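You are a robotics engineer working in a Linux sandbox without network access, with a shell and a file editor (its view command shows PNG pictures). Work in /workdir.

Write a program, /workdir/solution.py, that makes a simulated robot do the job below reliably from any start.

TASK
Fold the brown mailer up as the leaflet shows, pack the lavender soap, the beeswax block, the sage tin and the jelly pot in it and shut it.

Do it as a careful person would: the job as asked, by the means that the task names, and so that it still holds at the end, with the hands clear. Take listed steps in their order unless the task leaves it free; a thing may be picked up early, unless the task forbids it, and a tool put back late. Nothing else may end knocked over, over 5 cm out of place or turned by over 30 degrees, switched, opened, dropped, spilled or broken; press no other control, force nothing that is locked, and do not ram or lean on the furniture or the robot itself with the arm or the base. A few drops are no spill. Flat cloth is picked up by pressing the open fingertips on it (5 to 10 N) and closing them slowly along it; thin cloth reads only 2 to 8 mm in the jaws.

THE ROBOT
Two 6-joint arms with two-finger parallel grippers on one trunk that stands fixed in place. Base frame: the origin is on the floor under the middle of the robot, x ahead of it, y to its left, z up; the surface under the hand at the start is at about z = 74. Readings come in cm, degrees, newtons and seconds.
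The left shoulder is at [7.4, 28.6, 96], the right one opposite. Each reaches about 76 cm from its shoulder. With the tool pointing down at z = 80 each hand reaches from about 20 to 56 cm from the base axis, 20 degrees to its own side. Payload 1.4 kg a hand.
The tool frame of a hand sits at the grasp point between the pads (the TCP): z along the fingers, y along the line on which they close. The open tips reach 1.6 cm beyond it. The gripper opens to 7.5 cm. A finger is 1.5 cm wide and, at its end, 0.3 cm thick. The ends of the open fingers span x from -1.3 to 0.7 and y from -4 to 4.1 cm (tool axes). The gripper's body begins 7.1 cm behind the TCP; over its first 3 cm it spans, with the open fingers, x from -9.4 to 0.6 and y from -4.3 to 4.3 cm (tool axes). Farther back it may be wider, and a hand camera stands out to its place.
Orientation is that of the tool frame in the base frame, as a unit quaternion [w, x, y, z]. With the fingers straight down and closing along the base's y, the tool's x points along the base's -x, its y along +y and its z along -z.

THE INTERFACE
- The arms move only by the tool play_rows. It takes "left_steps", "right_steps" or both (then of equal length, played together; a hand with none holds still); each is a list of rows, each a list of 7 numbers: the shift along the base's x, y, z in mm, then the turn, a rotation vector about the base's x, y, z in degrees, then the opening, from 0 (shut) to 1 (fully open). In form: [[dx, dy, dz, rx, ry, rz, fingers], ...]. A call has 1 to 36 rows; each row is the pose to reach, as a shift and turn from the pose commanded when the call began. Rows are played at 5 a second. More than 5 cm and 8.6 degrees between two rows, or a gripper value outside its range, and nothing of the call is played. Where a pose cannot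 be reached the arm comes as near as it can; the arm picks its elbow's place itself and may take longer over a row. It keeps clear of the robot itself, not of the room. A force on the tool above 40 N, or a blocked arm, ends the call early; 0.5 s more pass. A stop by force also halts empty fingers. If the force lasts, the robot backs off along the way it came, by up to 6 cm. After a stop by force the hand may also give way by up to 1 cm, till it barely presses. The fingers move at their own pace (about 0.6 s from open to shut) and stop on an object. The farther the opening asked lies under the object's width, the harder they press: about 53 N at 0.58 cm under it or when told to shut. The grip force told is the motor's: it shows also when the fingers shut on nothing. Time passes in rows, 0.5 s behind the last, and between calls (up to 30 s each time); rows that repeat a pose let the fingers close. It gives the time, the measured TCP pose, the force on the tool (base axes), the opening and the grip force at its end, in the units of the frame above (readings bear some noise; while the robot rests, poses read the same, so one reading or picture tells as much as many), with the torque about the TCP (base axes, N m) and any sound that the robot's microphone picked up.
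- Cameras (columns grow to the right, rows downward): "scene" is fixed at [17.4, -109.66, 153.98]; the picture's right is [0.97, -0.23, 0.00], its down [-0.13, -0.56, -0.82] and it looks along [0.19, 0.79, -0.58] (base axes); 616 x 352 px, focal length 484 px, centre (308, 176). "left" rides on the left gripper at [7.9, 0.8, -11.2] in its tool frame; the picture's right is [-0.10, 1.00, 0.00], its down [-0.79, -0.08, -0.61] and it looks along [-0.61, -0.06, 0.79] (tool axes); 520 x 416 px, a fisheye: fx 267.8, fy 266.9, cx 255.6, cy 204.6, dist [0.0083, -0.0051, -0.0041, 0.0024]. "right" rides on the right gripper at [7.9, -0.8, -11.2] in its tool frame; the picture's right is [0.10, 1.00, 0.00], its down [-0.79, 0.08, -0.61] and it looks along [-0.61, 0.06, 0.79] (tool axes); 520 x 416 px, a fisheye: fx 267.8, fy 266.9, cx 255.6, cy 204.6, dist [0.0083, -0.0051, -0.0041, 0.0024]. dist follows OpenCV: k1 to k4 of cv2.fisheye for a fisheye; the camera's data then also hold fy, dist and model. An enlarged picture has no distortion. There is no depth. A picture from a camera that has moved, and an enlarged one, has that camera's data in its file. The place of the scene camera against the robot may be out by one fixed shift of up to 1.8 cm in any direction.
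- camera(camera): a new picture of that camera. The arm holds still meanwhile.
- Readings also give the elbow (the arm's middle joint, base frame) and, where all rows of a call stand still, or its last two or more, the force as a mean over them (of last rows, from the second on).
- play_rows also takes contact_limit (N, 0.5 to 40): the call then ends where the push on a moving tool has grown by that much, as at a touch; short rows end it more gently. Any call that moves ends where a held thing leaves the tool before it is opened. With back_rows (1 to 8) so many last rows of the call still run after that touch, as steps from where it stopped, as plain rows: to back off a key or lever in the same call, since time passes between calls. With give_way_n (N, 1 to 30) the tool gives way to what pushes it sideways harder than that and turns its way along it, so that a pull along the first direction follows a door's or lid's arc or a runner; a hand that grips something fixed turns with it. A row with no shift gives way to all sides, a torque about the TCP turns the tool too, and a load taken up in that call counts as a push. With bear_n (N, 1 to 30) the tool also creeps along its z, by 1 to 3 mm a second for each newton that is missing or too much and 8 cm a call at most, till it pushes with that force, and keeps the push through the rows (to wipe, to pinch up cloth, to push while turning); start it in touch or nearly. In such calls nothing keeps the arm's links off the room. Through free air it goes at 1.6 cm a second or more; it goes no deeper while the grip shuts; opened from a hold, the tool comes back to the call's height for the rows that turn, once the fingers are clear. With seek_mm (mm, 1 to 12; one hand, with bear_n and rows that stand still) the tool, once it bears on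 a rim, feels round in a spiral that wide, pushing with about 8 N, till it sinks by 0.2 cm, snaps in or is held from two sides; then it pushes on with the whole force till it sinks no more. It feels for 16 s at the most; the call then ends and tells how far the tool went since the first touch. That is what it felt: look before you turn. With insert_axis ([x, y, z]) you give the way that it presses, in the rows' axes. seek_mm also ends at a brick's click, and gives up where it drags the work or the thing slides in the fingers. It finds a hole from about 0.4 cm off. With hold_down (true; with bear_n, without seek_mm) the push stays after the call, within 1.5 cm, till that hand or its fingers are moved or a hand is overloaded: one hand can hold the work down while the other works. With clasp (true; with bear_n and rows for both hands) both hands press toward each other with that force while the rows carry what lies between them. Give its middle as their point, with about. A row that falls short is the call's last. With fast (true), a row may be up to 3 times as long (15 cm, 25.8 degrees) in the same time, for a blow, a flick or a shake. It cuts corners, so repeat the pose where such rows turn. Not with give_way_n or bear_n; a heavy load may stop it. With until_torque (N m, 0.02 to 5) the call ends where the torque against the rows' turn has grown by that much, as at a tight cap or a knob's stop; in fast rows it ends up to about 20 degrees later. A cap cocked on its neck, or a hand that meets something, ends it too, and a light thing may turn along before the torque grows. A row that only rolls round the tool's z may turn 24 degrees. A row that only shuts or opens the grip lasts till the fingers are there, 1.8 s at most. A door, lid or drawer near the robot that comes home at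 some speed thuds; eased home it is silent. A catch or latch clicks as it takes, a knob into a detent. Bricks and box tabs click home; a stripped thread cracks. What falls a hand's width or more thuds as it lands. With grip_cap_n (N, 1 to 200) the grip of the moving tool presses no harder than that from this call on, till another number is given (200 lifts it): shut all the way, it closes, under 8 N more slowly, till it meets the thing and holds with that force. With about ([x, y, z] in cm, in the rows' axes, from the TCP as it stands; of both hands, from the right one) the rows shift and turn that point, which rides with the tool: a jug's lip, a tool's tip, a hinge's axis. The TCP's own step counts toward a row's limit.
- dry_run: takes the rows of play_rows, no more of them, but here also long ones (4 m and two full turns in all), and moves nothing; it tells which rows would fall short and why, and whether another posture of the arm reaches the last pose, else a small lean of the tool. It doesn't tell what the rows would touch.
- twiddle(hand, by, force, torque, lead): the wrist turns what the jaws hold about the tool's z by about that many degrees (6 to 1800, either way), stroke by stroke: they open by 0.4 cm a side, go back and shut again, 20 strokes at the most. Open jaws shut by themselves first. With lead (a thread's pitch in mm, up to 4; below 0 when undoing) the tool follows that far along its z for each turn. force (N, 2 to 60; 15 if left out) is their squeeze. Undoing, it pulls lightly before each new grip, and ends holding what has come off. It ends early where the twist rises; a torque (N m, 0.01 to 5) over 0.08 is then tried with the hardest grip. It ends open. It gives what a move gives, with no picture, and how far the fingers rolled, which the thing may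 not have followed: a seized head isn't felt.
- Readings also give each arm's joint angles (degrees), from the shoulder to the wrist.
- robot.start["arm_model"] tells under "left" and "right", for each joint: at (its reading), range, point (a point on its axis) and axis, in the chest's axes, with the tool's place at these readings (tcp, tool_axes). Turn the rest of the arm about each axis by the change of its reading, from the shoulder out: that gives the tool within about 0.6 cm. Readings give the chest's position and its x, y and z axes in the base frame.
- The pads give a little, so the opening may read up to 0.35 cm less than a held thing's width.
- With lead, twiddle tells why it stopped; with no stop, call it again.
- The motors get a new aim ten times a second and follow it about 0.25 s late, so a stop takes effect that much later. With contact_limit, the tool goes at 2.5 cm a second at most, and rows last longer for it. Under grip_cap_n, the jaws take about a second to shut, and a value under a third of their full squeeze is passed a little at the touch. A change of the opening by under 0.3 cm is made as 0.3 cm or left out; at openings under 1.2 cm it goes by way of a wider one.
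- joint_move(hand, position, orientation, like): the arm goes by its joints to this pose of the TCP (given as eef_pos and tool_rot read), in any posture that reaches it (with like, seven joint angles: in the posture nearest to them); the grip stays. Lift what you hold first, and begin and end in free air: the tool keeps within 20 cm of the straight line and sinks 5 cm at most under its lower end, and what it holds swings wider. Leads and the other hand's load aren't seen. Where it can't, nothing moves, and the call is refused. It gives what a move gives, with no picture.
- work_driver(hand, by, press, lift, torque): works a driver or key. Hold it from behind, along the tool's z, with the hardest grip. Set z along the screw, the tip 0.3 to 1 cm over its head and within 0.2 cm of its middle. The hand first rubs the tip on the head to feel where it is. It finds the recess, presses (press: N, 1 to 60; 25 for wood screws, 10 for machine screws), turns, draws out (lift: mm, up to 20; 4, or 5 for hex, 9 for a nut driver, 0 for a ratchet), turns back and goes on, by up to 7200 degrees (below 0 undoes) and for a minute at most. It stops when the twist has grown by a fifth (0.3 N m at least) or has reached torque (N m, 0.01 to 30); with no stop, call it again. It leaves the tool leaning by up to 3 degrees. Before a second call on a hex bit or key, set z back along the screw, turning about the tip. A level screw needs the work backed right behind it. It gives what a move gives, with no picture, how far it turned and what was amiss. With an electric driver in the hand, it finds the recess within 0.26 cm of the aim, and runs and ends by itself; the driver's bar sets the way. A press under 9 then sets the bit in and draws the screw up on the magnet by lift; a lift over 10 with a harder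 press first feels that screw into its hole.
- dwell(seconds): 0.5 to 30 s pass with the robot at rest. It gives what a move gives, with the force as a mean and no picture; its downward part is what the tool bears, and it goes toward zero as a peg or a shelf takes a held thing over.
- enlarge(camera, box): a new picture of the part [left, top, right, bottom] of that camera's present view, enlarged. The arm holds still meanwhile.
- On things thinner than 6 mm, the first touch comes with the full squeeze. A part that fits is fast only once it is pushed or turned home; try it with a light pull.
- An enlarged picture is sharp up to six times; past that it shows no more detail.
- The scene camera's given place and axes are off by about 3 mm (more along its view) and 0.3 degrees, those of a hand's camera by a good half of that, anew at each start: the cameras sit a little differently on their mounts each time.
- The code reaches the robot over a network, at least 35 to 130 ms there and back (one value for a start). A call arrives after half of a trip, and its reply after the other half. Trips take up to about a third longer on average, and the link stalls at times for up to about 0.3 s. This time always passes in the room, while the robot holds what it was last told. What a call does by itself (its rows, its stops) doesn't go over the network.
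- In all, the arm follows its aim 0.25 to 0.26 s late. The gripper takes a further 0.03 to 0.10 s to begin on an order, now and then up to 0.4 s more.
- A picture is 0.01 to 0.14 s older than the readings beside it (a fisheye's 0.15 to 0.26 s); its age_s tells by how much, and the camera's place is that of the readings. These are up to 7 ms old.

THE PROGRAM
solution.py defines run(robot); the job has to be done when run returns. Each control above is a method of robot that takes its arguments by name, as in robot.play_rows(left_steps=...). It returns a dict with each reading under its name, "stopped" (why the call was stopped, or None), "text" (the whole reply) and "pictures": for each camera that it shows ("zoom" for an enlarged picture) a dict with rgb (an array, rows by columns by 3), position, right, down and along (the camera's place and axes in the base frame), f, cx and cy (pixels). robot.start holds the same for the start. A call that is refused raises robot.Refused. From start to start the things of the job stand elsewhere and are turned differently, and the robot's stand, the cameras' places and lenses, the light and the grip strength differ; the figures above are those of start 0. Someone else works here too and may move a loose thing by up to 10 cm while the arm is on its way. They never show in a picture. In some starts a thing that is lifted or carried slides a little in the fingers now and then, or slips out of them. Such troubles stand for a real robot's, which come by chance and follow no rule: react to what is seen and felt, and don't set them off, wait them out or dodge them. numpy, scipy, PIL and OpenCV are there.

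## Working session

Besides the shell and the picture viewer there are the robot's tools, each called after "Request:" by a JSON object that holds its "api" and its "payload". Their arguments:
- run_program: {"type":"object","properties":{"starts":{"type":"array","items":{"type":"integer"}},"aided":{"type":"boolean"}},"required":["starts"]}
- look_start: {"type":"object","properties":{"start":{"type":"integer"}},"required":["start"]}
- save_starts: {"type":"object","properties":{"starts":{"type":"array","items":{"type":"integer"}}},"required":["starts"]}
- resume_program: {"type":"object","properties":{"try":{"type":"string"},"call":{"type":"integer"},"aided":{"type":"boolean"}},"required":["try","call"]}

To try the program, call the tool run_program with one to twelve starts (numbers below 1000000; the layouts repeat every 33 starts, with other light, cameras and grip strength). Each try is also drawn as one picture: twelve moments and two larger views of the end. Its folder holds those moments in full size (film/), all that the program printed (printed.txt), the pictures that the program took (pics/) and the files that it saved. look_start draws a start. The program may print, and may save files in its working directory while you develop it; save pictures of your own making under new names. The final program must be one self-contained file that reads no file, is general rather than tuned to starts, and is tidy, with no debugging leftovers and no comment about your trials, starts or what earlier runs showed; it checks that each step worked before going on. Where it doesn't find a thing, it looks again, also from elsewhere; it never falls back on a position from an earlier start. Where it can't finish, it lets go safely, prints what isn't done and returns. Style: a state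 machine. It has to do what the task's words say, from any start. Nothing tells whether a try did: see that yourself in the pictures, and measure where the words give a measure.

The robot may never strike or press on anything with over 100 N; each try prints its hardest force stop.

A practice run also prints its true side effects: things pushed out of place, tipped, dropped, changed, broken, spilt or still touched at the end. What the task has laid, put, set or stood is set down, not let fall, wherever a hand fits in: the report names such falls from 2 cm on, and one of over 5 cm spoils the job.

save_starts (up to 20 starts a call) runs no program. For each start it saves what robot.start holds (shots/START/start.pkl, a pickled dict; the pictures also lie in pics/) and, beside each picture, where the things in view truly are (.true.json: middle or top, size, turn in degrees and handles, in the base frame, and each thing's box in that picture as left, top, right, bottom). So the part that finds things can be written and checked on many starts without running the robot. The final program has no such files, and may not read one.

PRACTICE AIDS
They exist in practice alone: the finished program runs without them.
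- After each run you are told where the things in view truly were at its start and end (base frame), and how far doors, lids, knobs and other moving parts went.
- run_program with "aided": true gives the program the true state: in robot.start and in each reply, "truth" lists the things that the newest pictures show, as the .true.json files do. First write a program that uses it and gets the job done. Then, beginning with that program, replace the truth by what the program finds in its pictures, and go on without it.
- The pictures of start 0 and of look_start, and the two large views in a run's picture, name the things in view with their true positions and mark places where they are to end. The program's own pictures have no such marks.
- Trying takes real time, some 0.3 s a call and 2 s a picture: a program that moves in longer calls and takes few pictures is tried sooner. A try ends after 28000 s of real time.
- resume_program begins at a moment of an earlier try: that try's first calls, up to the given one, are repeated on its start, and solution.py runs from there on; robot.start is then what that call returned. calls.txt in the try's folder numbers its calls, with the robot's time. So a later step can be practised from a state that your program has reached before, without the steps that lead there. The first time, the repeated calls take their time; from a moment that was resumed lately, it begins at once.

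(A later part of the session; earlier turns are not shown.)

View /workdir/dev/m.png

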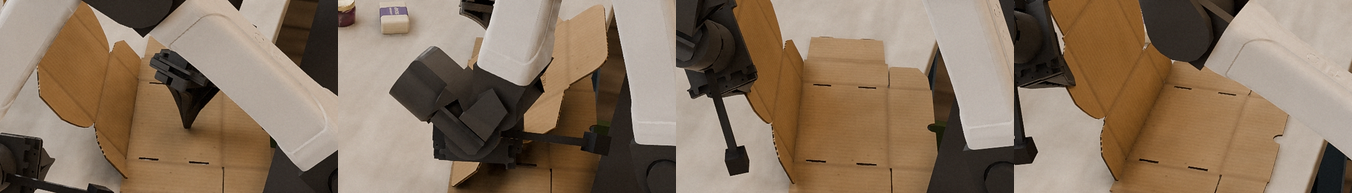

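```bash
cd /workdir; ls dev dev/src; wc -l dev/src/*.py dev/x_*.py
```

```text
dev:
build.py
cal.pkl
k1.py
kin.py
last.sh
lib.py
m.png
mont.py
pics.sh
rect.png
sl.py
src
t1.py
t2.py
t3.py
t4.py
t5.py
t6.py
t7.py
t8.py
t9.py
tq.py
tq2.py
txt.py
x_base.py
x_cal.py
x_e1.py
x_e10.py
x_e11.py
x_e12.py
x_e13.py
x_e14.py
x_e15.py
x_e16.py
x_e17.py
x_e18.py
x_e2.py
x_e3.py
x_e4.py
x_e5.py
x_e6.py
x_e7.py
x_e8.py
x_e9.py
x_h.py

dev/src:
a_geom.py
b_kin.py
c_fit.py
d_world.py
e_body.py
f_plan.py
  169 dev/src/a_geom.py
   61 dev/src/b_kin.py
  168 dev/src/c_fit.py
  190 dev/src/d_world.py
  208 dev/src/e_body.py
  116 dev/src/f_plan.py
   65 dev/x_base.py
   13 dev/x_cal.py
   28 dev/x_e1.py
   21 dev/x_e10.py
   23 dev/x_e11.py
   16 dev/x_e12.py
   23 dev/x_e13.py
   26 dev/x_e14.py
   19 dev/x_e15.py
   16 dev/x_e16.py
   28 dev/x_e17.py
   38 dev/x_e18.py
   19 dev/x_e2.py
   18 dev/x_e3.py
   24 dev/x_e4.py
   16 dev/x_e5.py
   25 dev/x_e6.py
   20 dev/x_e7.py
   12 dev/x_e8.py
   32 dev/x_e9.py
   86 dev/x_h.py
 1480 total
```

```bash
cd /workdir/dev; cat src/a_geom.py src/b_kin.py
```

```text
import re

import numpy as np
import cv2
from scipy.spatial import cKDTree
from scipy.spatial.transform import Rotation as Rot

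TABLE = 74.0
CARD = 0.28
X, Y, Z = np.eye(3)


# ---------------------------------------------------------------- poses

def unit(v):
    v = np.asarray(v, float)
    return v / np.linalg.norm(v)


def turn(axis, degrees):
    return cv2.Rodrigues(unit(axis) * np.radians(degrees))[0]


def rotvec(R):
    return Rot.from_matrix(R).as_rotvec()


def pose(R=None, p=(0, 0, 0)):
    T = np.eye(4)
    if R is not None:
        T[:3, :3] = R
    T[:3, 3] = p
    return T


def inverse(T):
    return pose(T[:3, :3].T, -T[:3, :3].T @ T[:3, 3])


def apply(T, points):
    return np.asarray(points, float) @ T[:3, :3].T + T[:3, 3]


def about(point, axis, degrees):
    R = turn(axis, degrees)
    return pose(R, np.asarray(point, float) - R @ point)


def twist(x):
    """Pose from a shift (cm) and a rotation vector (radians)."""
    return pose(cv2.Rodrigues(np.asarray(x[3:6], float))[0], x[:3])


def untwist(T):
    return np.r_[T[:3, 3], rotvec(T[:3, :3])]


def blend(A, B, s):
    R = cv2.Rodrigues(s * rotvec(B[:3, :3] @ A[:3, :3].T))[0] @ A[:3, :3]
    return pose(R, A[:3, 3] + s * (B[:3, 3] - A[:3, 3]))


def gap(A, B):
    """Distance (cm) and angle (degrees) between two poses."""
    return (np.linalg.norm(A[:3, 3] - B[:3, 3]),
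            np.degrees(np.linalg.norm(rotvec(B[:3, :3] @ A[:3, :3].T))))


def flat_pose(x, y, yaw, z=TABLE):
    return pose(turn(Z, yaw), (x, y, z))


def yaw_of(T):
    return np.degrees(np.arctan2(T[1, 0], T[0, 0]))


def wrap(degrees, period=360.0):
    return (degrees + period / 2) % period - period / 2


# ---------------------------------------------------------------- the mailer
# Mailer frame: origin under the middle of the floor, x towards the lid, y to
# the left. Every panel is given as it lies in the flat blank.

def mirrored(half):
    return half + [(u, -v) for u, v in reversed(half)]


def make_panels():
    """name: (parent, point on the crease, axis of the fold, outline)."""
    panels = {
        'floor': (None, (0, 0), X, mirrored([(-6.15, 9.83), (6.15, 9.83)])),
        'front': ('floor', (-6.15, 0), Y, mirrored([(-11.35, .3), (-11.7, .8), (-12.38, 1.05), (-12.38, 9.5), (-6.15, 9.5)])),
        'back': ('floor', (6.15, 0), -Y, mirrored([(6.15, 9.5), (12.42, 9.5)])),
        'lid': ('back', (12.42, 0), -Y, mirrored([(12.42, 8.72), (24.38, 8.72)])),
        'tuck': ('lid', (24.38, 0), -Y, mirrored([(24.38, 8.15), (27.7, 8.15), (28.75, 7.85), (29.55, 7.05), (29.85, 6.0)])),
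    }
    ear = [(12.2, 9.5), (12.0, 12.75), (10.63, 15.2), (6.9, 15.2), (6.48, 14.75), (6.48, 9.5)]
    wing = [(12.65, 8.72), (12.8, 9.4), (13.2, 10.4), (14.1, 11.55), (15.3, 12.55), (17.7, 14.0), (21.75, 14.0), (23.6, 8.72)]
    inner = [(-5.85, 16.81), (-5.55, 22.87), (-4.4, 22.87), (-4.2, 23.17), (-2.2, 23.17), (-2.0, 22.87),
             (2.0, 22.87), (2.2, 23.17), (4.2, 23.17), (4.4, 22.87), (5.55, 22.87), (5.85, 16.81)]
    for side, s in (('L', 1), ('R', -1)):
        for name, parent, crease, outline in (
                ('outer' + side, 'floor', 9.83, [(-6.25, 9.83), (-6.25, 16.12), (6.25, 16.12), (6.25, 9.83)]),
                ('top' + side, 'outer' + side, 16.12, [(-5.87, 16.12), (-5.87, 16.81), (5.87, 16.81), (5.87, 16.12)]),
                ('inner' + side, 'top' + side, 16.81, inner),
                ('frontear' + side, 'front', 9.5, [(-u, v) for u, v in ear]),
                ('backear' + side, 'back', 9.5, ear),
                ('wing' + side, 'lid', 8.72, wing)):
            panels[name] = (parent, (0, s * crease), s * X, [(u, s * v) for u, v in outline])
    return {name: (parent, np.array([*crease, CARD / 2]), axis, np.array(outline, float))
            for name, (parent, crease, axis, outline) in panels.items()}


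PANELS = make_panels()
NAMES = list(PANELS)


def panel_poses(angles):
    """For each panel, the pose that carries it from the flat blank to its folded place."""
    poses = {}
    for name, (parent, crease, axis, _) in PANELS.items():
        poses[name] = np.eye(4) if parent is None else poses[parent] @ about(crease, axis, angles.get(name, 0.0))
    return poses


def inside_outline(outline, points):
    a, b = outline, np.roll(outline, -1, axis=0)
    u, v = points[:, :1], points[:, 1:2]
    spans = (a[:, 1] > v) != (b[:, 1] > v)
    slope = (b[:, 0] - a[:, 0]) / np.where(b[:, 1] == a[:, 1], 1.0, b[:, 1] - a[:, 1])
    return (spans & (u < a[:, 0] + (v - a[:, 1]) * slope)).sum(axis=1) % 2 == 1


# ---------------------------------------------------------------- cameras

class View:
    """One picture with its lens and its place as the robot reads it."""

    def __init__(self, picture):
        self.rgb = np.asarray(picture['rgb'])
        self.height, self.width = self.rgb.shape[:2]
        self.f = np.array([picture['f'], picture.get('fy', picture['f'])], float)
        self.centre = np.array([picture['cx'], picture['cy']], float)
        self.dist = np.array(picture['dist'], float) if picture.get('model') == 'fisheye' else None
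        axes = np.array([picture['right'], picture['down'], picture['along']], float).T
        self.read_pose = pose(Rot.from_matrix(axes).as_matrix(), picture['position'])

    def bent(self, theta):
        k, t = self.dist, theta * theta
        return theta * (1 + t * (k[0] + t * (k[1] + t * (k[2] + t * k[3]))))

    def project(self, P):
        """Pixels of points given in the camera's frame."""
        if self.dist is None:
            return self.centre + self.f * P[..., :2] / np.maximum(P[..., 2:], 1e-3)
        r = np.maximum(np.hypot(P[..., 0], P[..., 1]), 1e-9)
        return self.centre + self.f * P[..., :2] * (self.bent(np.arctan2(r, P[..., 2])) / r)[..., None]

    def rays(self, pixels):
        q = (np.asarray(pixels, float) - self.centre) / self.f
        if self.dist is None:
            d = np.concatenate([q, np.ones(q.shape[:-1] + (1,))], axis=-1)
            return d / np.linalg.norm(d, axis=-1, keepdims=True)
        r = np.maximum(np.hypot(q[..., 0], q[..., 1]), 1e-9)
        theta = r.copy()
        for _ in range(5):
            theta += r - self.bent(theta)
        return np.concatenate([q * (np.sin(theta) / r)[..., None], np.cos(theta)[..., None]], axis=-1)


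# ---------------------------------------------------------------- arms

class Chain:
    """Kinematics of one arm, from the model that the robot tells."""

    def __init__(self, model, chest):
        used = [i for i, a in enumerate(model['axis']) if np.linalg.norm(a) > 0.5]
        self.used = used
        self.at = np.array(model['at'], float)[used]
        self.range = np.array(model['range'], float)[used]
        self.points = apply(chest, np.array(model['point'], float)[used])
        self.axes = np.array([unit(model['axis'][i]) for i in used]) @ chest[:3, :3].T
        self.tool = chest @ pose(Rot.from_matrix(np.array(model['tool_axes']).T).as_matrix(), model['tcp'])

    def forward(self, q):
        """Tool pose, and a point and the direction of each joint's axis."""
        T, points, axes = np.eye(4), [], []
        for point, axis, angle in zip(self.points, self.axes, q - self.at):
            points.append(apply(T, point))
            axes.append(T[:3, :3] @ axis)
            T = T @ about(point, axis, angle)
        return T @ self.tool, np.array(points), np.array(axes)

    def forward_many(self, Q):
        """The same for many postures at once."""
        R, p, points, axes = np.tile(np.eye(3), (len(Q), 1, 1)), np.zeros((len(Q), 3)), [], []
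        for point, axis, angles in zip(self.points, self.axes, np.radians(Q - self.at).T):
            points.append(R @ point + p)
            axes.append(R @ axis)
            R = R @ Rot.from_rotvec(angles[:, None] * axis).as_matrix()
            p = points[-1] - R @ point
        return R @ self.tool[:3, :3], R @ self.tool[:3, 3] + p, np.stack(points, 1), np.stack(axes, 1)

    def jacobian(self, q):
        T, points, axes = self.forward(q)
        return T, np.vstack([np.cross(axes, T[:3, 3] - points).T, axes.T])

    def solve(self, goal, q=None):
        """Joint angles for a tool pose, and how far (degrees) they stay from their ends; below 0 if out of reach."""
        if q is None:
            q = np.array([0, 30, 80, 60, 90, 0], float)
            out = goal[:2, 3] - self.points[0, :2]
            q[0] = np.degrees(np.arctan2(out[1], out[0])) * self.axes[0, 2]
        q = np.array(q, float)
        for _ in range(60):
            T, J = self.jacobian(q)
            miss = np.r_[goal[:3, 3] - T[:3, 3], 20 * rotvec(goal[:3, :3] @ T[:3, :3].T)]
            if np.linalg.norm(miss) < 0.02:
                return q, min((q - self.range[:, 0]).min(), (self.range[:, 1] - q).min())
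            J[3:] *= 20
            step = np.degrees(np.linalg.solve(J.T @ J + 2.0 * np.eye(6), J.T @ miss))
            q = q + step * min(1.0, 25 / np.abs(step).max())
            q[5] = wrap(q[5])
        return q, -90.0


def make_chains(start):
    chest = pose(np.array(start['chest axes'], float).T, start['chest position'])
    return {side: Chain(start['arm_model'][side], chest) for side in ('left', 'right')}
```

```bash
cd /workdir/dev; cat src/c_fit.py src/d_world.py
```

```text
# ---------------------------------------------------------------- fitting the mailer to a picture

def make_edge_samples(step=0.45):
    """Points along the panels' outlines: panel, place in the blank, outward direction, panel beyond a crease."""
    index, places, outward = [], [], []
    for i, name in enumerate(NAMES):
        outline = PANELS[name][3]
        for a, b in zip(outline, np.roll(outline, -1, axis=0)):
            length = np.linalg.norm(b - a)
            if length < 0.7:
                continue
            n = np.array([b[1] - a[1], a[0] - b[0]]) / length
            if inside_outline(outline, ((a + b) / 2 + 0.02 * n)[None])[0]:
                n = -n
            for s in (np.arange(round(length / step)) + 0.5) / round(length / step):
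                index.append(i)
                places.append(a + s * (b - a))
                outward.append(n)
    index, places, outward = np.array(index), np.array(places), np.array(outward)
    beyond = np.full(len(index), -1)
    for i, name in enumerate(NAMES):
        beyond[inside_outline(PANELS[name][3], places + 0.05 * outward)] = i
    return index, np.c_[places, np.full(len(index), CARD / 2)], np.c_[outward, np.zeros(len(index))], beyond


EDGE_PANEL, EDGE_PLACE, EDGE_OUT, EDGE_BEYOND = make_edge_samples()


def first_hit(poses, origin, targets):
    """For rays from origin through targets: the nearest panel met, and where (1 = at the target)."""
    best, which = np.full(len(targets), np.inf), np.full(len(targets), -1)
    for i, name in enumerate(NAMES):
        back = inverse(poses[name])
        o = apply(back, origin)
        d = apply(back, targets) - o
        face = CARD if o[2] > CARD / 2 else 0.0
        s = (face - o[2]) / np.where(np.abs(d[:, 2]) < 1e-9, 1e-9, d[:, 2])
        hit = (s > 0) & (s < best)
        hit[hit] = inside_outline(PANELS[name][3], o[:2] + s[hit, None] * d[hit, :2])
        best[hit], which[hit] = s[hit], i
    return which, best


ANCESTORS = np.zeros((len(NAMES), len(NAMES)), bool)
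for _i, _name in enumerate(NAMES):
    if PANELS[_name][0] is not None:
        ANCESTORS[_i] = ANCESTORS[NAMES.index(PANELS[_name][0])]
        ANCESTORS[_i, _i] = True


def dots(a, b):
    return np.einsum('ni,ni->n', a, b)


def subset(edges, which):
    return {key: values[which] for key, values in edges.items()}


def sample(image, pixels):
    pixels = np.asarray(pixels, np.float32)
    return cv2.remap(image, pixels[..., 0], pixels[..., 1], cv2.INTER_LINEAR, borderMode=cv2.BORDER_REPLICATE)


def prepare(view):
    """Brightness and brownness of each pixel, and where the picture shows the robot or nothing."""
    if hasattr(view, 'features'):
        return
    rgb = cv2.GaussianBlur(view.rgb.astype(np.float32), (0, 0), 0.7)
    light = np.log(rgb.mean(axis=2) + 10)
    brown = np.log((rgb[..., 0] + 10) / (rgb[..., 2] + 10))
    bright = np.percentile(light, 85)
    lit = light > bright - 0.45
    view.white = np.percentile(brown[lit], 10)
    dark = ((light < bright - 0.75) & (brown < view.white + 0.2)) | (light < bright - 1.7)
    dark = cv2.morphologyEx(dark.astype(np.uint8), cv2.MORPH_OPEN, np.ones((5, 5), np.uint8))
    dark[[0, -1], :] = dark[:, [0, -1]] = 1
    view.hidden = cv2.dilate(dark, np.ones((5, 5), np.uint8))
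    view.features = np.dstack([light, brown, view.hidden.astype(np.float32)])


def visible_edges(view, camera, angles):
    """The mailer's edges that a camera (its pose in the mailer's frame) should see."""
    poses = panel_poses(angles)
    all_poses = np.array([poses[n] for n in NAMES])
    T = all_poses[EDGE_PANEL]
    eye = camera[:3, 3]
    middle = np.einsum('nij,nj->ni', T[:, :3, :3], EDGE_PLACE) + T[:, :3, 3]
    out = np.einsum('nij,nj->ni', T[:, :3, :3], EDGE_OUT)
    sight = eye - middle
    sight /= np.linalg.norm(sight, axis=1, keepdims=True)
    facing = dots(T[:, :3, 2], sight)
    face = T[:, :3, 2] * np.sign(facing)[:, None]
    crease = EDGE_BEYOND >= 0
    bent = dots(T[:, :3, 2], all_poses[EDGE_BEYOND, :3, 2]) < 0.9
    cut_seen = (dots(out, sight) > 0) & ~crease
    P = middle + face * np.where(cut_seen, -CARD / 2, CARD / 2)[:, None] - out * (crease & (facing > 0))[:, None] * CARD / 2
    to_camera = inverse(camera)
    Pc = apply(to_camera, P)
    pixel = view.project(Pc)
    i = np.flatnonzero((pixel > 3).all(axis=1) & (pixel < (view.width - 4, view.height - 4)).all(axis=1)
                       & (Pc[:, 2] > 1) & (np.abs(facing) > 0.07) & (bent | ~crease))
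    own, _ = first_hit(poses, eye, middle[i] + face[i] * CARD / 2 - 0.2 * out[i])
    i = i[own == EDGE_PANEL[i]]
    tangent = view.project(apply(to_camera, P[i] + 0.05 * np.cross(face[i], out[i]))) - pixel[i]
    normal = np.c_[tangent[:, 1], -tangent[:, 0]] / np.linalg.norm(tangent, axis=1, keepdims=True)
    normal *= np.sign(dots(normal, view.project(apply(to_camera, P[i] + 0.05 * out[i])) - pixel[i]))[:, None]
    behind, depth = first_hit(poses, eye, apply(camera, view.rays(pixel[i] + 4 * normal)))
    step = np.abs(dots(all_poses[behind, :3, 2], face[i])) < 0.9
    step |= ~crease[i] & (depth - np.linalg.norm(Pc[i], axis=1) > 1.5)
    edges = dict(panel=EDGE_PANEL[i], point=Pc[i], pixel=pixel[i], normal=normal, outline=behind < 0)
    return subset(edges, (behind < 0) | step)


def edge_slopes(view, camera, angles, edges):
    """Pixels by which each edge moves with the camera's pose and with the fold angles."""
    shifts = np.stack([view.project(edges['point'] + 0.01 * e) - edges['pixel'] for e in np.eye(3)], axis=2) / 0.01
    slope = np.einsum('ni,nij->nj', edges['normal'], shifts)
    poses, by_angle = panel_poses(angles), np.zeros((len(slope), len(NAMES)))
    for k, name in enumerate(NAMES):
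        T = inverse(camera) @ poses[name]
        motion = np.cross(T[:3, :3] @ PANELS[name][2], edges['point'] - apply(T, PANELS[name][1]))
        by_angle[:, k] = ANCESTORS[edges['panel'], k] * dots(slope, motion) * np.pi / 180
    return np.c_[-slope, np.cross(slope, edges['point'])], by_angle


def edge_strength(view, edges, reach):
    """How much the picture looks like each edge, at each whole pixel across it."""
    if not len(edges['pixel']):
        return np.zeros((0, 2 * reach + 1))
    offsets = np.arange(-reach - 3, reach + 4)
    line = edges['pixel'][:, None] + offsets[None, :, None] * edges['normal'][:, None]
    side = np.c_[edges['normal'][:, 1], -edges['normal'][:, 0]][:, None]
    profile = sum(sample(view.features, line + k * side) for k in (-1.5, 0, 1.5)) / 3
    fall = (profile[:, 1:-5] + profile[:, 2:-4] - profile[:, 4:-2] - profile[:, 5:-1]) / 2
    strength = np.where(edges['outline'][:, None], fall[..., 1] - 0.5 * fall[..., 0],
                        0.8 * np.abs(fall[..., 0]) + 0.4 * np.abs(fall[..., 1]))
    hidden = (profile[:, 1:-5, 2] + profile[:, 5:-1, 2]) > 0
    return np.where(hidden, 0.0, np.maximum(strength, 1e-3))


def trust_in(strength):
    return np.clip((strength - 0.06) / 0.12, 0, 1)


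def agreement(view, camera, angles, reach=2):
    """Edges that the picture bears out count for a shape; those that it does not, against."""
    edges = visible_edges(view, camera, angles)
    s = edge_strength(view, edges, reach)
    found = trust_in((s * (1 - 0.04 * np.arange(-reach, reach + 1) ** 2)).max(axis=1, initial=0))
    return ((found - np.where(edges['outline'], 0.45, 0.3)) * (s.min(axis=1, initial=1) > 0)).sum()


def best_camera_shift(view, edges, covariance):
    """The change of the camera's pose, drawn from its covariance, that best lays the outline on the picture."""
    random = np.random.default_rng(0)
    edges = subset(edges, slice(None, None, 1 + len(edges['pixel']) // 150))
    root, best = np.linalg.cholesky(covariance + 1e-9 * np.eye(6)), np.zeros((1, 6))
    for count, scale, blur in ((1500, 1.2, 5.0), (800, 0.4, 3.5), (500, 0.15, 2.0)):
        soft = cv2.GaussianBlur(view.features, (0, 0), blur)
        draws = np.vstack([best, best[random.integers(len(best), size=count)] + scale * random.normal(size=(count, 6))])
        shifts = draws @ root.T
        pixels = view.project(np.einsum('kni,kij->knj', edges['point'] - shifts[:, None, :3], Rot.from_rotvec(shifts[:, 3:]).as_matrix()))
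        inner, outer = [sample(soft, pixels + k * 1.5 * blur * edges['normal']) for k in (-1, 1)]
        score = (np.clip(inner[..., 1] - outer[..., 1], -0.3, 0.3) * (inner[..., 2] + outer[..., 2] < 0.4)).sum(axis=1)
        best = draws[np.argsort(0.15 * (draws ** 2).sum(axis=1) - score)[:12]]
    return root @ best[0]


# ---------------------------------------------------------------- what the robot believes

SIDES = ('left', 'right')
SIGN = {'left': 1, 'right': -1}
OTHER = {'left': 'right', 'right': 'left'}
OFFSET_SPREAD = np.array([0.6, 1.5, 2.5, 3.5, 2.0, 2.5])
PLAY_SPREAD = np.array([0.15, 0.3, 0.4, 0.55, 0.4, 0.75])
JOINT_FRICTION = np.array([0.18, 1.1, 0.7, 0.8, 0.7, 0.95])
JOINT_STIFFNESS = np.array([80.0, 80, 80, 10, 10, 10])
BOX, FOLDS = slice(36, 42), slice(42, 42 + len(NAMES))


def read_pose(reply, side):
    w, x, y, z = reply[side + '_tool_rot']
    return pose(Rot.from_quat([x, y, z, w]).as_matrix(), reply[side + '_eef_pos'])


class Belief:
    """Kalman estimate of each arm's errors (joint offsets, foot, tool, play in the
    gears), of the mailer's pose and of its fold angles."""

    def __init__(self, chains):
        self.chains = chains
        self.box = flat_pose(38, 0, 0)
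        self.x = np.zeros(FOLDS.stop)
        arm = np.r_[OFFSET_SPREAD, [1.2] * 3, [0.3] * 3, PLAY_SPREAD]
        self.P = np.diag(np.r_[arm, arm, 20, 20, 0.02, 0.001, 0.001, 1.0, [0.2] * len(NAMES)] ** 2)
        for side in SIDES:
            q, _ = chains[side].solve(pose(turn(Z, -30 * SIGN[side]) @ np.diag([-1.0, 1, -1]), (35, 12 * SIGN[side], 85)))
            J = self.arm_jacobian(side, q, self.tool(side, q)[:3, 3])[:3]
            self.P = np.linalg.inv(np.linalg.inv(self.P) + J.T @ J / 0.6 ** 2)

    def copy(self):
        other = object.__new__(Belief)
        other.chains, other.box, other.x, other.P = self.chains, self.box.copy(), self.x.copy(), self.P.copy()
        return other

    def errors(self, side):
        x = self.x[18 * SIDES.index(side):]
        return x[:6] + x[12:18], x[6:9], x[9:12]

    def tool(self, side, q):
        """Where the tool truly is at these joint readings."""
        joints, foot, tip = self.errors(side)
        return pose(p=foot) @ self.chains[side].forward(q + joints)[0] @ pose(p=tip)

    def joints_for(self, side, T, near):
        joints, foot, tip = self.errors(side)
        chain = self.chains[side]
        q, room = chain.solve(pose(p=-foot) @ T @ pose(p=-tip), None if near is None else near + joints)
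        q = q - joints
        return q, room if room <= -90 else min((q - chain.range[:, 0]).min(), (chain.range[:, 1] - q).min())

    def arm_jacobian(self, side, q, point):
        """Shift and turn (base axes) of a point on the hand for each entry of the state."""
        joints, foot, _ = self.errors(side)
        T, points, axes = self.chains[side].forward(q + joints)
        J, k = np.zeros((6, len(self.x))), 18 * SIDES.index(side)
        J[:, k:k + 6] = J[:, k + 12:k + 18] = np.vstack([np.cross(axes, point - foot - points).T, axes.T]) * np.pi / 180
        J[:3, k + 6:k + 9] = np.eye(3)
        J[:3, k + 9:k + 12] = T[:3, :3]
        return J

    def camera(self, side, q, mount):
        """A hand camera's pose in the mailer's frame, and how it changes with the state."""
        C = self.tool(side, q) @ mount
        J = self.arm_jacobian(side, q, C[:3, 3])
        axes = self.box[:3, :3]
        J[:3, 36:39] = -axes
        J[:3, 39:42] = -np.cross(axes.T, C[:3, 3] - self.box[:3, 3]).T
        J[3:, 39:42] = -axes
        return inverse(self.box) @ C, np.vstack([C[:3, :3].T @ J[:3], C[:3, :3].T @ J[3:]])

    def shifted(self, dx):
        other = self.copy()
        other.x = self.x + dx
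        other.x[BOX] = 0
        other.box = self.box @ twist(dx[BOX])
        return other

    def measured(self, row, miss, spread):
        gain = self.P @ row / (row @ self.P @ row + spread ** 2)
        other = self.shifted(gain * miss)
        other.P = self.P - np.outer(gain, row @ self.P)
        return other

    @property
    def angles(self):
        return dict(zip(NAMES, self.x[FOLDS]))

    @property
    def doubts(self):
        return dict(zip(NAMES, np.sqrt(np.diag(self.P)[FOLDS])))

    def reset(self, i, spread):
        self.P[i, :] = self.P[:, i] = 0
        self.P[i, i] = spread ** 2

    def expect(self, name, angle, spread):
        i = FOLDS.start + NAMES.index(name)
        self.x[i] = angle
        self.reset(i, spread)

    def nudged(self, shift, degrees):
        """The mailer may have slid by about this much."""
        for i, spread in ((36, shift), (37, shift), (41, np.radians(degrees))):
            self.P[i, i] += spread ** 2

    def joints_moved(self, side, travel):
        """The play in a joint is taken up anew as it moves."""
        k = 18 * SIDES.index(side) + 12
        keep = np.ones(len(self.x))
        keep[k:k + 6] = np.exp(-np.abs(travel) / 6.0)
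        self.x *= keep
        self.P = self.P * np.outer(keep, keep)
        self.P[range(k, k + 6), range(k, k + 6)] += (1 - keep[k:k + 6] ** 2) * PLAY_SPREAD ** 2


def refine(prior, dx, shot, panels, reaches):
    """Draws the belief onto the edges of these panels; gives the change, its information and each panel's share of matched edges."""
    view, dx = shot['view'], dx.copy()
    information = total = np.linalg.inv(prior.P)
    matched, seen = np.zeros(len(NAMES)), np.zeros(len(NAMES))
    for reach in reaches:
        now = prior.shifted(dx)
        camera, by_state = now.camera(shot['side'], shot['q'], shot['mount'])
        edges = visible_edges(view, camera, now.angles)
        edges = subset(edges, panels[edges['panel']] & (edges['outline'] | (reach <= 4)))
        if len(edges['panel']) < 10:
            continue
        s = edge_strength(view, edges, reach)
        k = np.clip(s.argmax(axis=1), 1, 2 * reach - 1)
        n = np.arange(len(k))
        a, b, c = s[n, k - 1], s[n, k], s[n, k + 1]
        miss = k - reach + np.clip(0.5 * (a - c) / np.minimum(a - 2 * b + c, -1e-6), -1, 1)
        trust = trust_in(b) * (a > 0) * (c > 0)
        by_camera, by_angle = edge_slopes(view, camera, now.angles, edges)
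        J = by_camera @ by_state
        J[:, FOLDS] = by_angle
        step = np.zeros(len(dx))
        for scale in (reach, reach / 2, reach / 4):
            w = trust / (1 + ((miss - J @ step) / max(scale, 0.8)) ** 2) ** 2 / np.where(edges['outline'], 4, 16)
            total = information + J.T @ (w[:, None] * J)
            step = np.linalg.solve(total, J.T @ (w * miss) - information @ dx)
        dx += step
        matched = np.bincount(edges['panel'], trust * (np.abs(miss - J @ step) < 1.8), len(NAMES))
        seen = np.bincount(edges['panel'], s[:, reach] > 0, len(NAMES))
    return dx, total, matched, seen


def observe(prior, shot):
    """The belief after one picture, and the share of the mailer's edges that it found (None where too few are in view)."""
    view = shot['view']
    prepare(view)
    doubtful = np.sqrt(np.diag(prior.P)[FOLDS]) > 2.6
    sure = ~(ANCESTORS & doubtful).any(axis=1)
    dx = np.zeros(len(prior.x))
    camera, J = prior.camera(shot['side'], shot['q'], shot['mount'])
    edges = visible_edges(view, camera, prior.angles)
    edges = subset(edges, edges['outline'] & sure[edges['panel']])
    if len(edges['panel']) >= 15:
        S = J @ prior.P @ J.T
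        by_camera, _ = edge_slopes(view, camera, prior.angles, edges)
        if np.median(dots(by_camera @ S, by_camera)) > 4.0 ** 2:
            dx = prior.P @ J.T @ np.linalg.solve(S + np.diag([1e-4] * 3 + [1e-6] * 3), best_camera_shift(view, edges, S))
        dx = refine(prior, dx, shot, sure, (8, 5, 3))[0]
    now = prior.shifted(dx)
    camera, angles = now.camera(shot['side'], shot['q'], shot['mount'])[0], now.angles
    for k in np.flatnonzero(doubtful):
        name, mean, doubt = NAMES[k], prior.angles[NAMES[k]], prior.doubts[NAMES[k]]
        offsets = np.arange(0, min(2.7 * doubt, 100), 1.5 if ANCESTORS[:, k].sum() > 3 else 3.0)
        offsets = [d for d in np.r_[offsets, -offsets[1:]] if -25 < mean + d < 185]
        angles[name] = mean + max(offsets, key=lambda d: agreement(view, camera, {**angles, name: mean + d}) - 0.7 * (d / doubt) ** 2)
        dx[FOLDS.start + k] = angles[name] - mean
    panels = np.ones(len(NAMES), bool)
    for reaches in ((4, 3), (3, 3)):
        dx, total, matched, seen = refine(prior, dx, shot, panels, reaches)
        if reaches[0] == 4:
            share = matched.sum() / seen.sum() if seen.sum() >= 25 else None
            for k in np.flatnonzero(doubtful):
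                if matched @ ANCESTORS[:, k] < 4 + 0.3 * seen @ ANCESTORS[:, k]:
                    panels &= ~ANCESTORS[:, k]
                    dx[FOLDS.start + k] = 0
    if share is None or share < 0.35:
        return prior, share
    result = prior.shifted(dx)
    result.P = np.linalg.inv(total)
    return result, share
```

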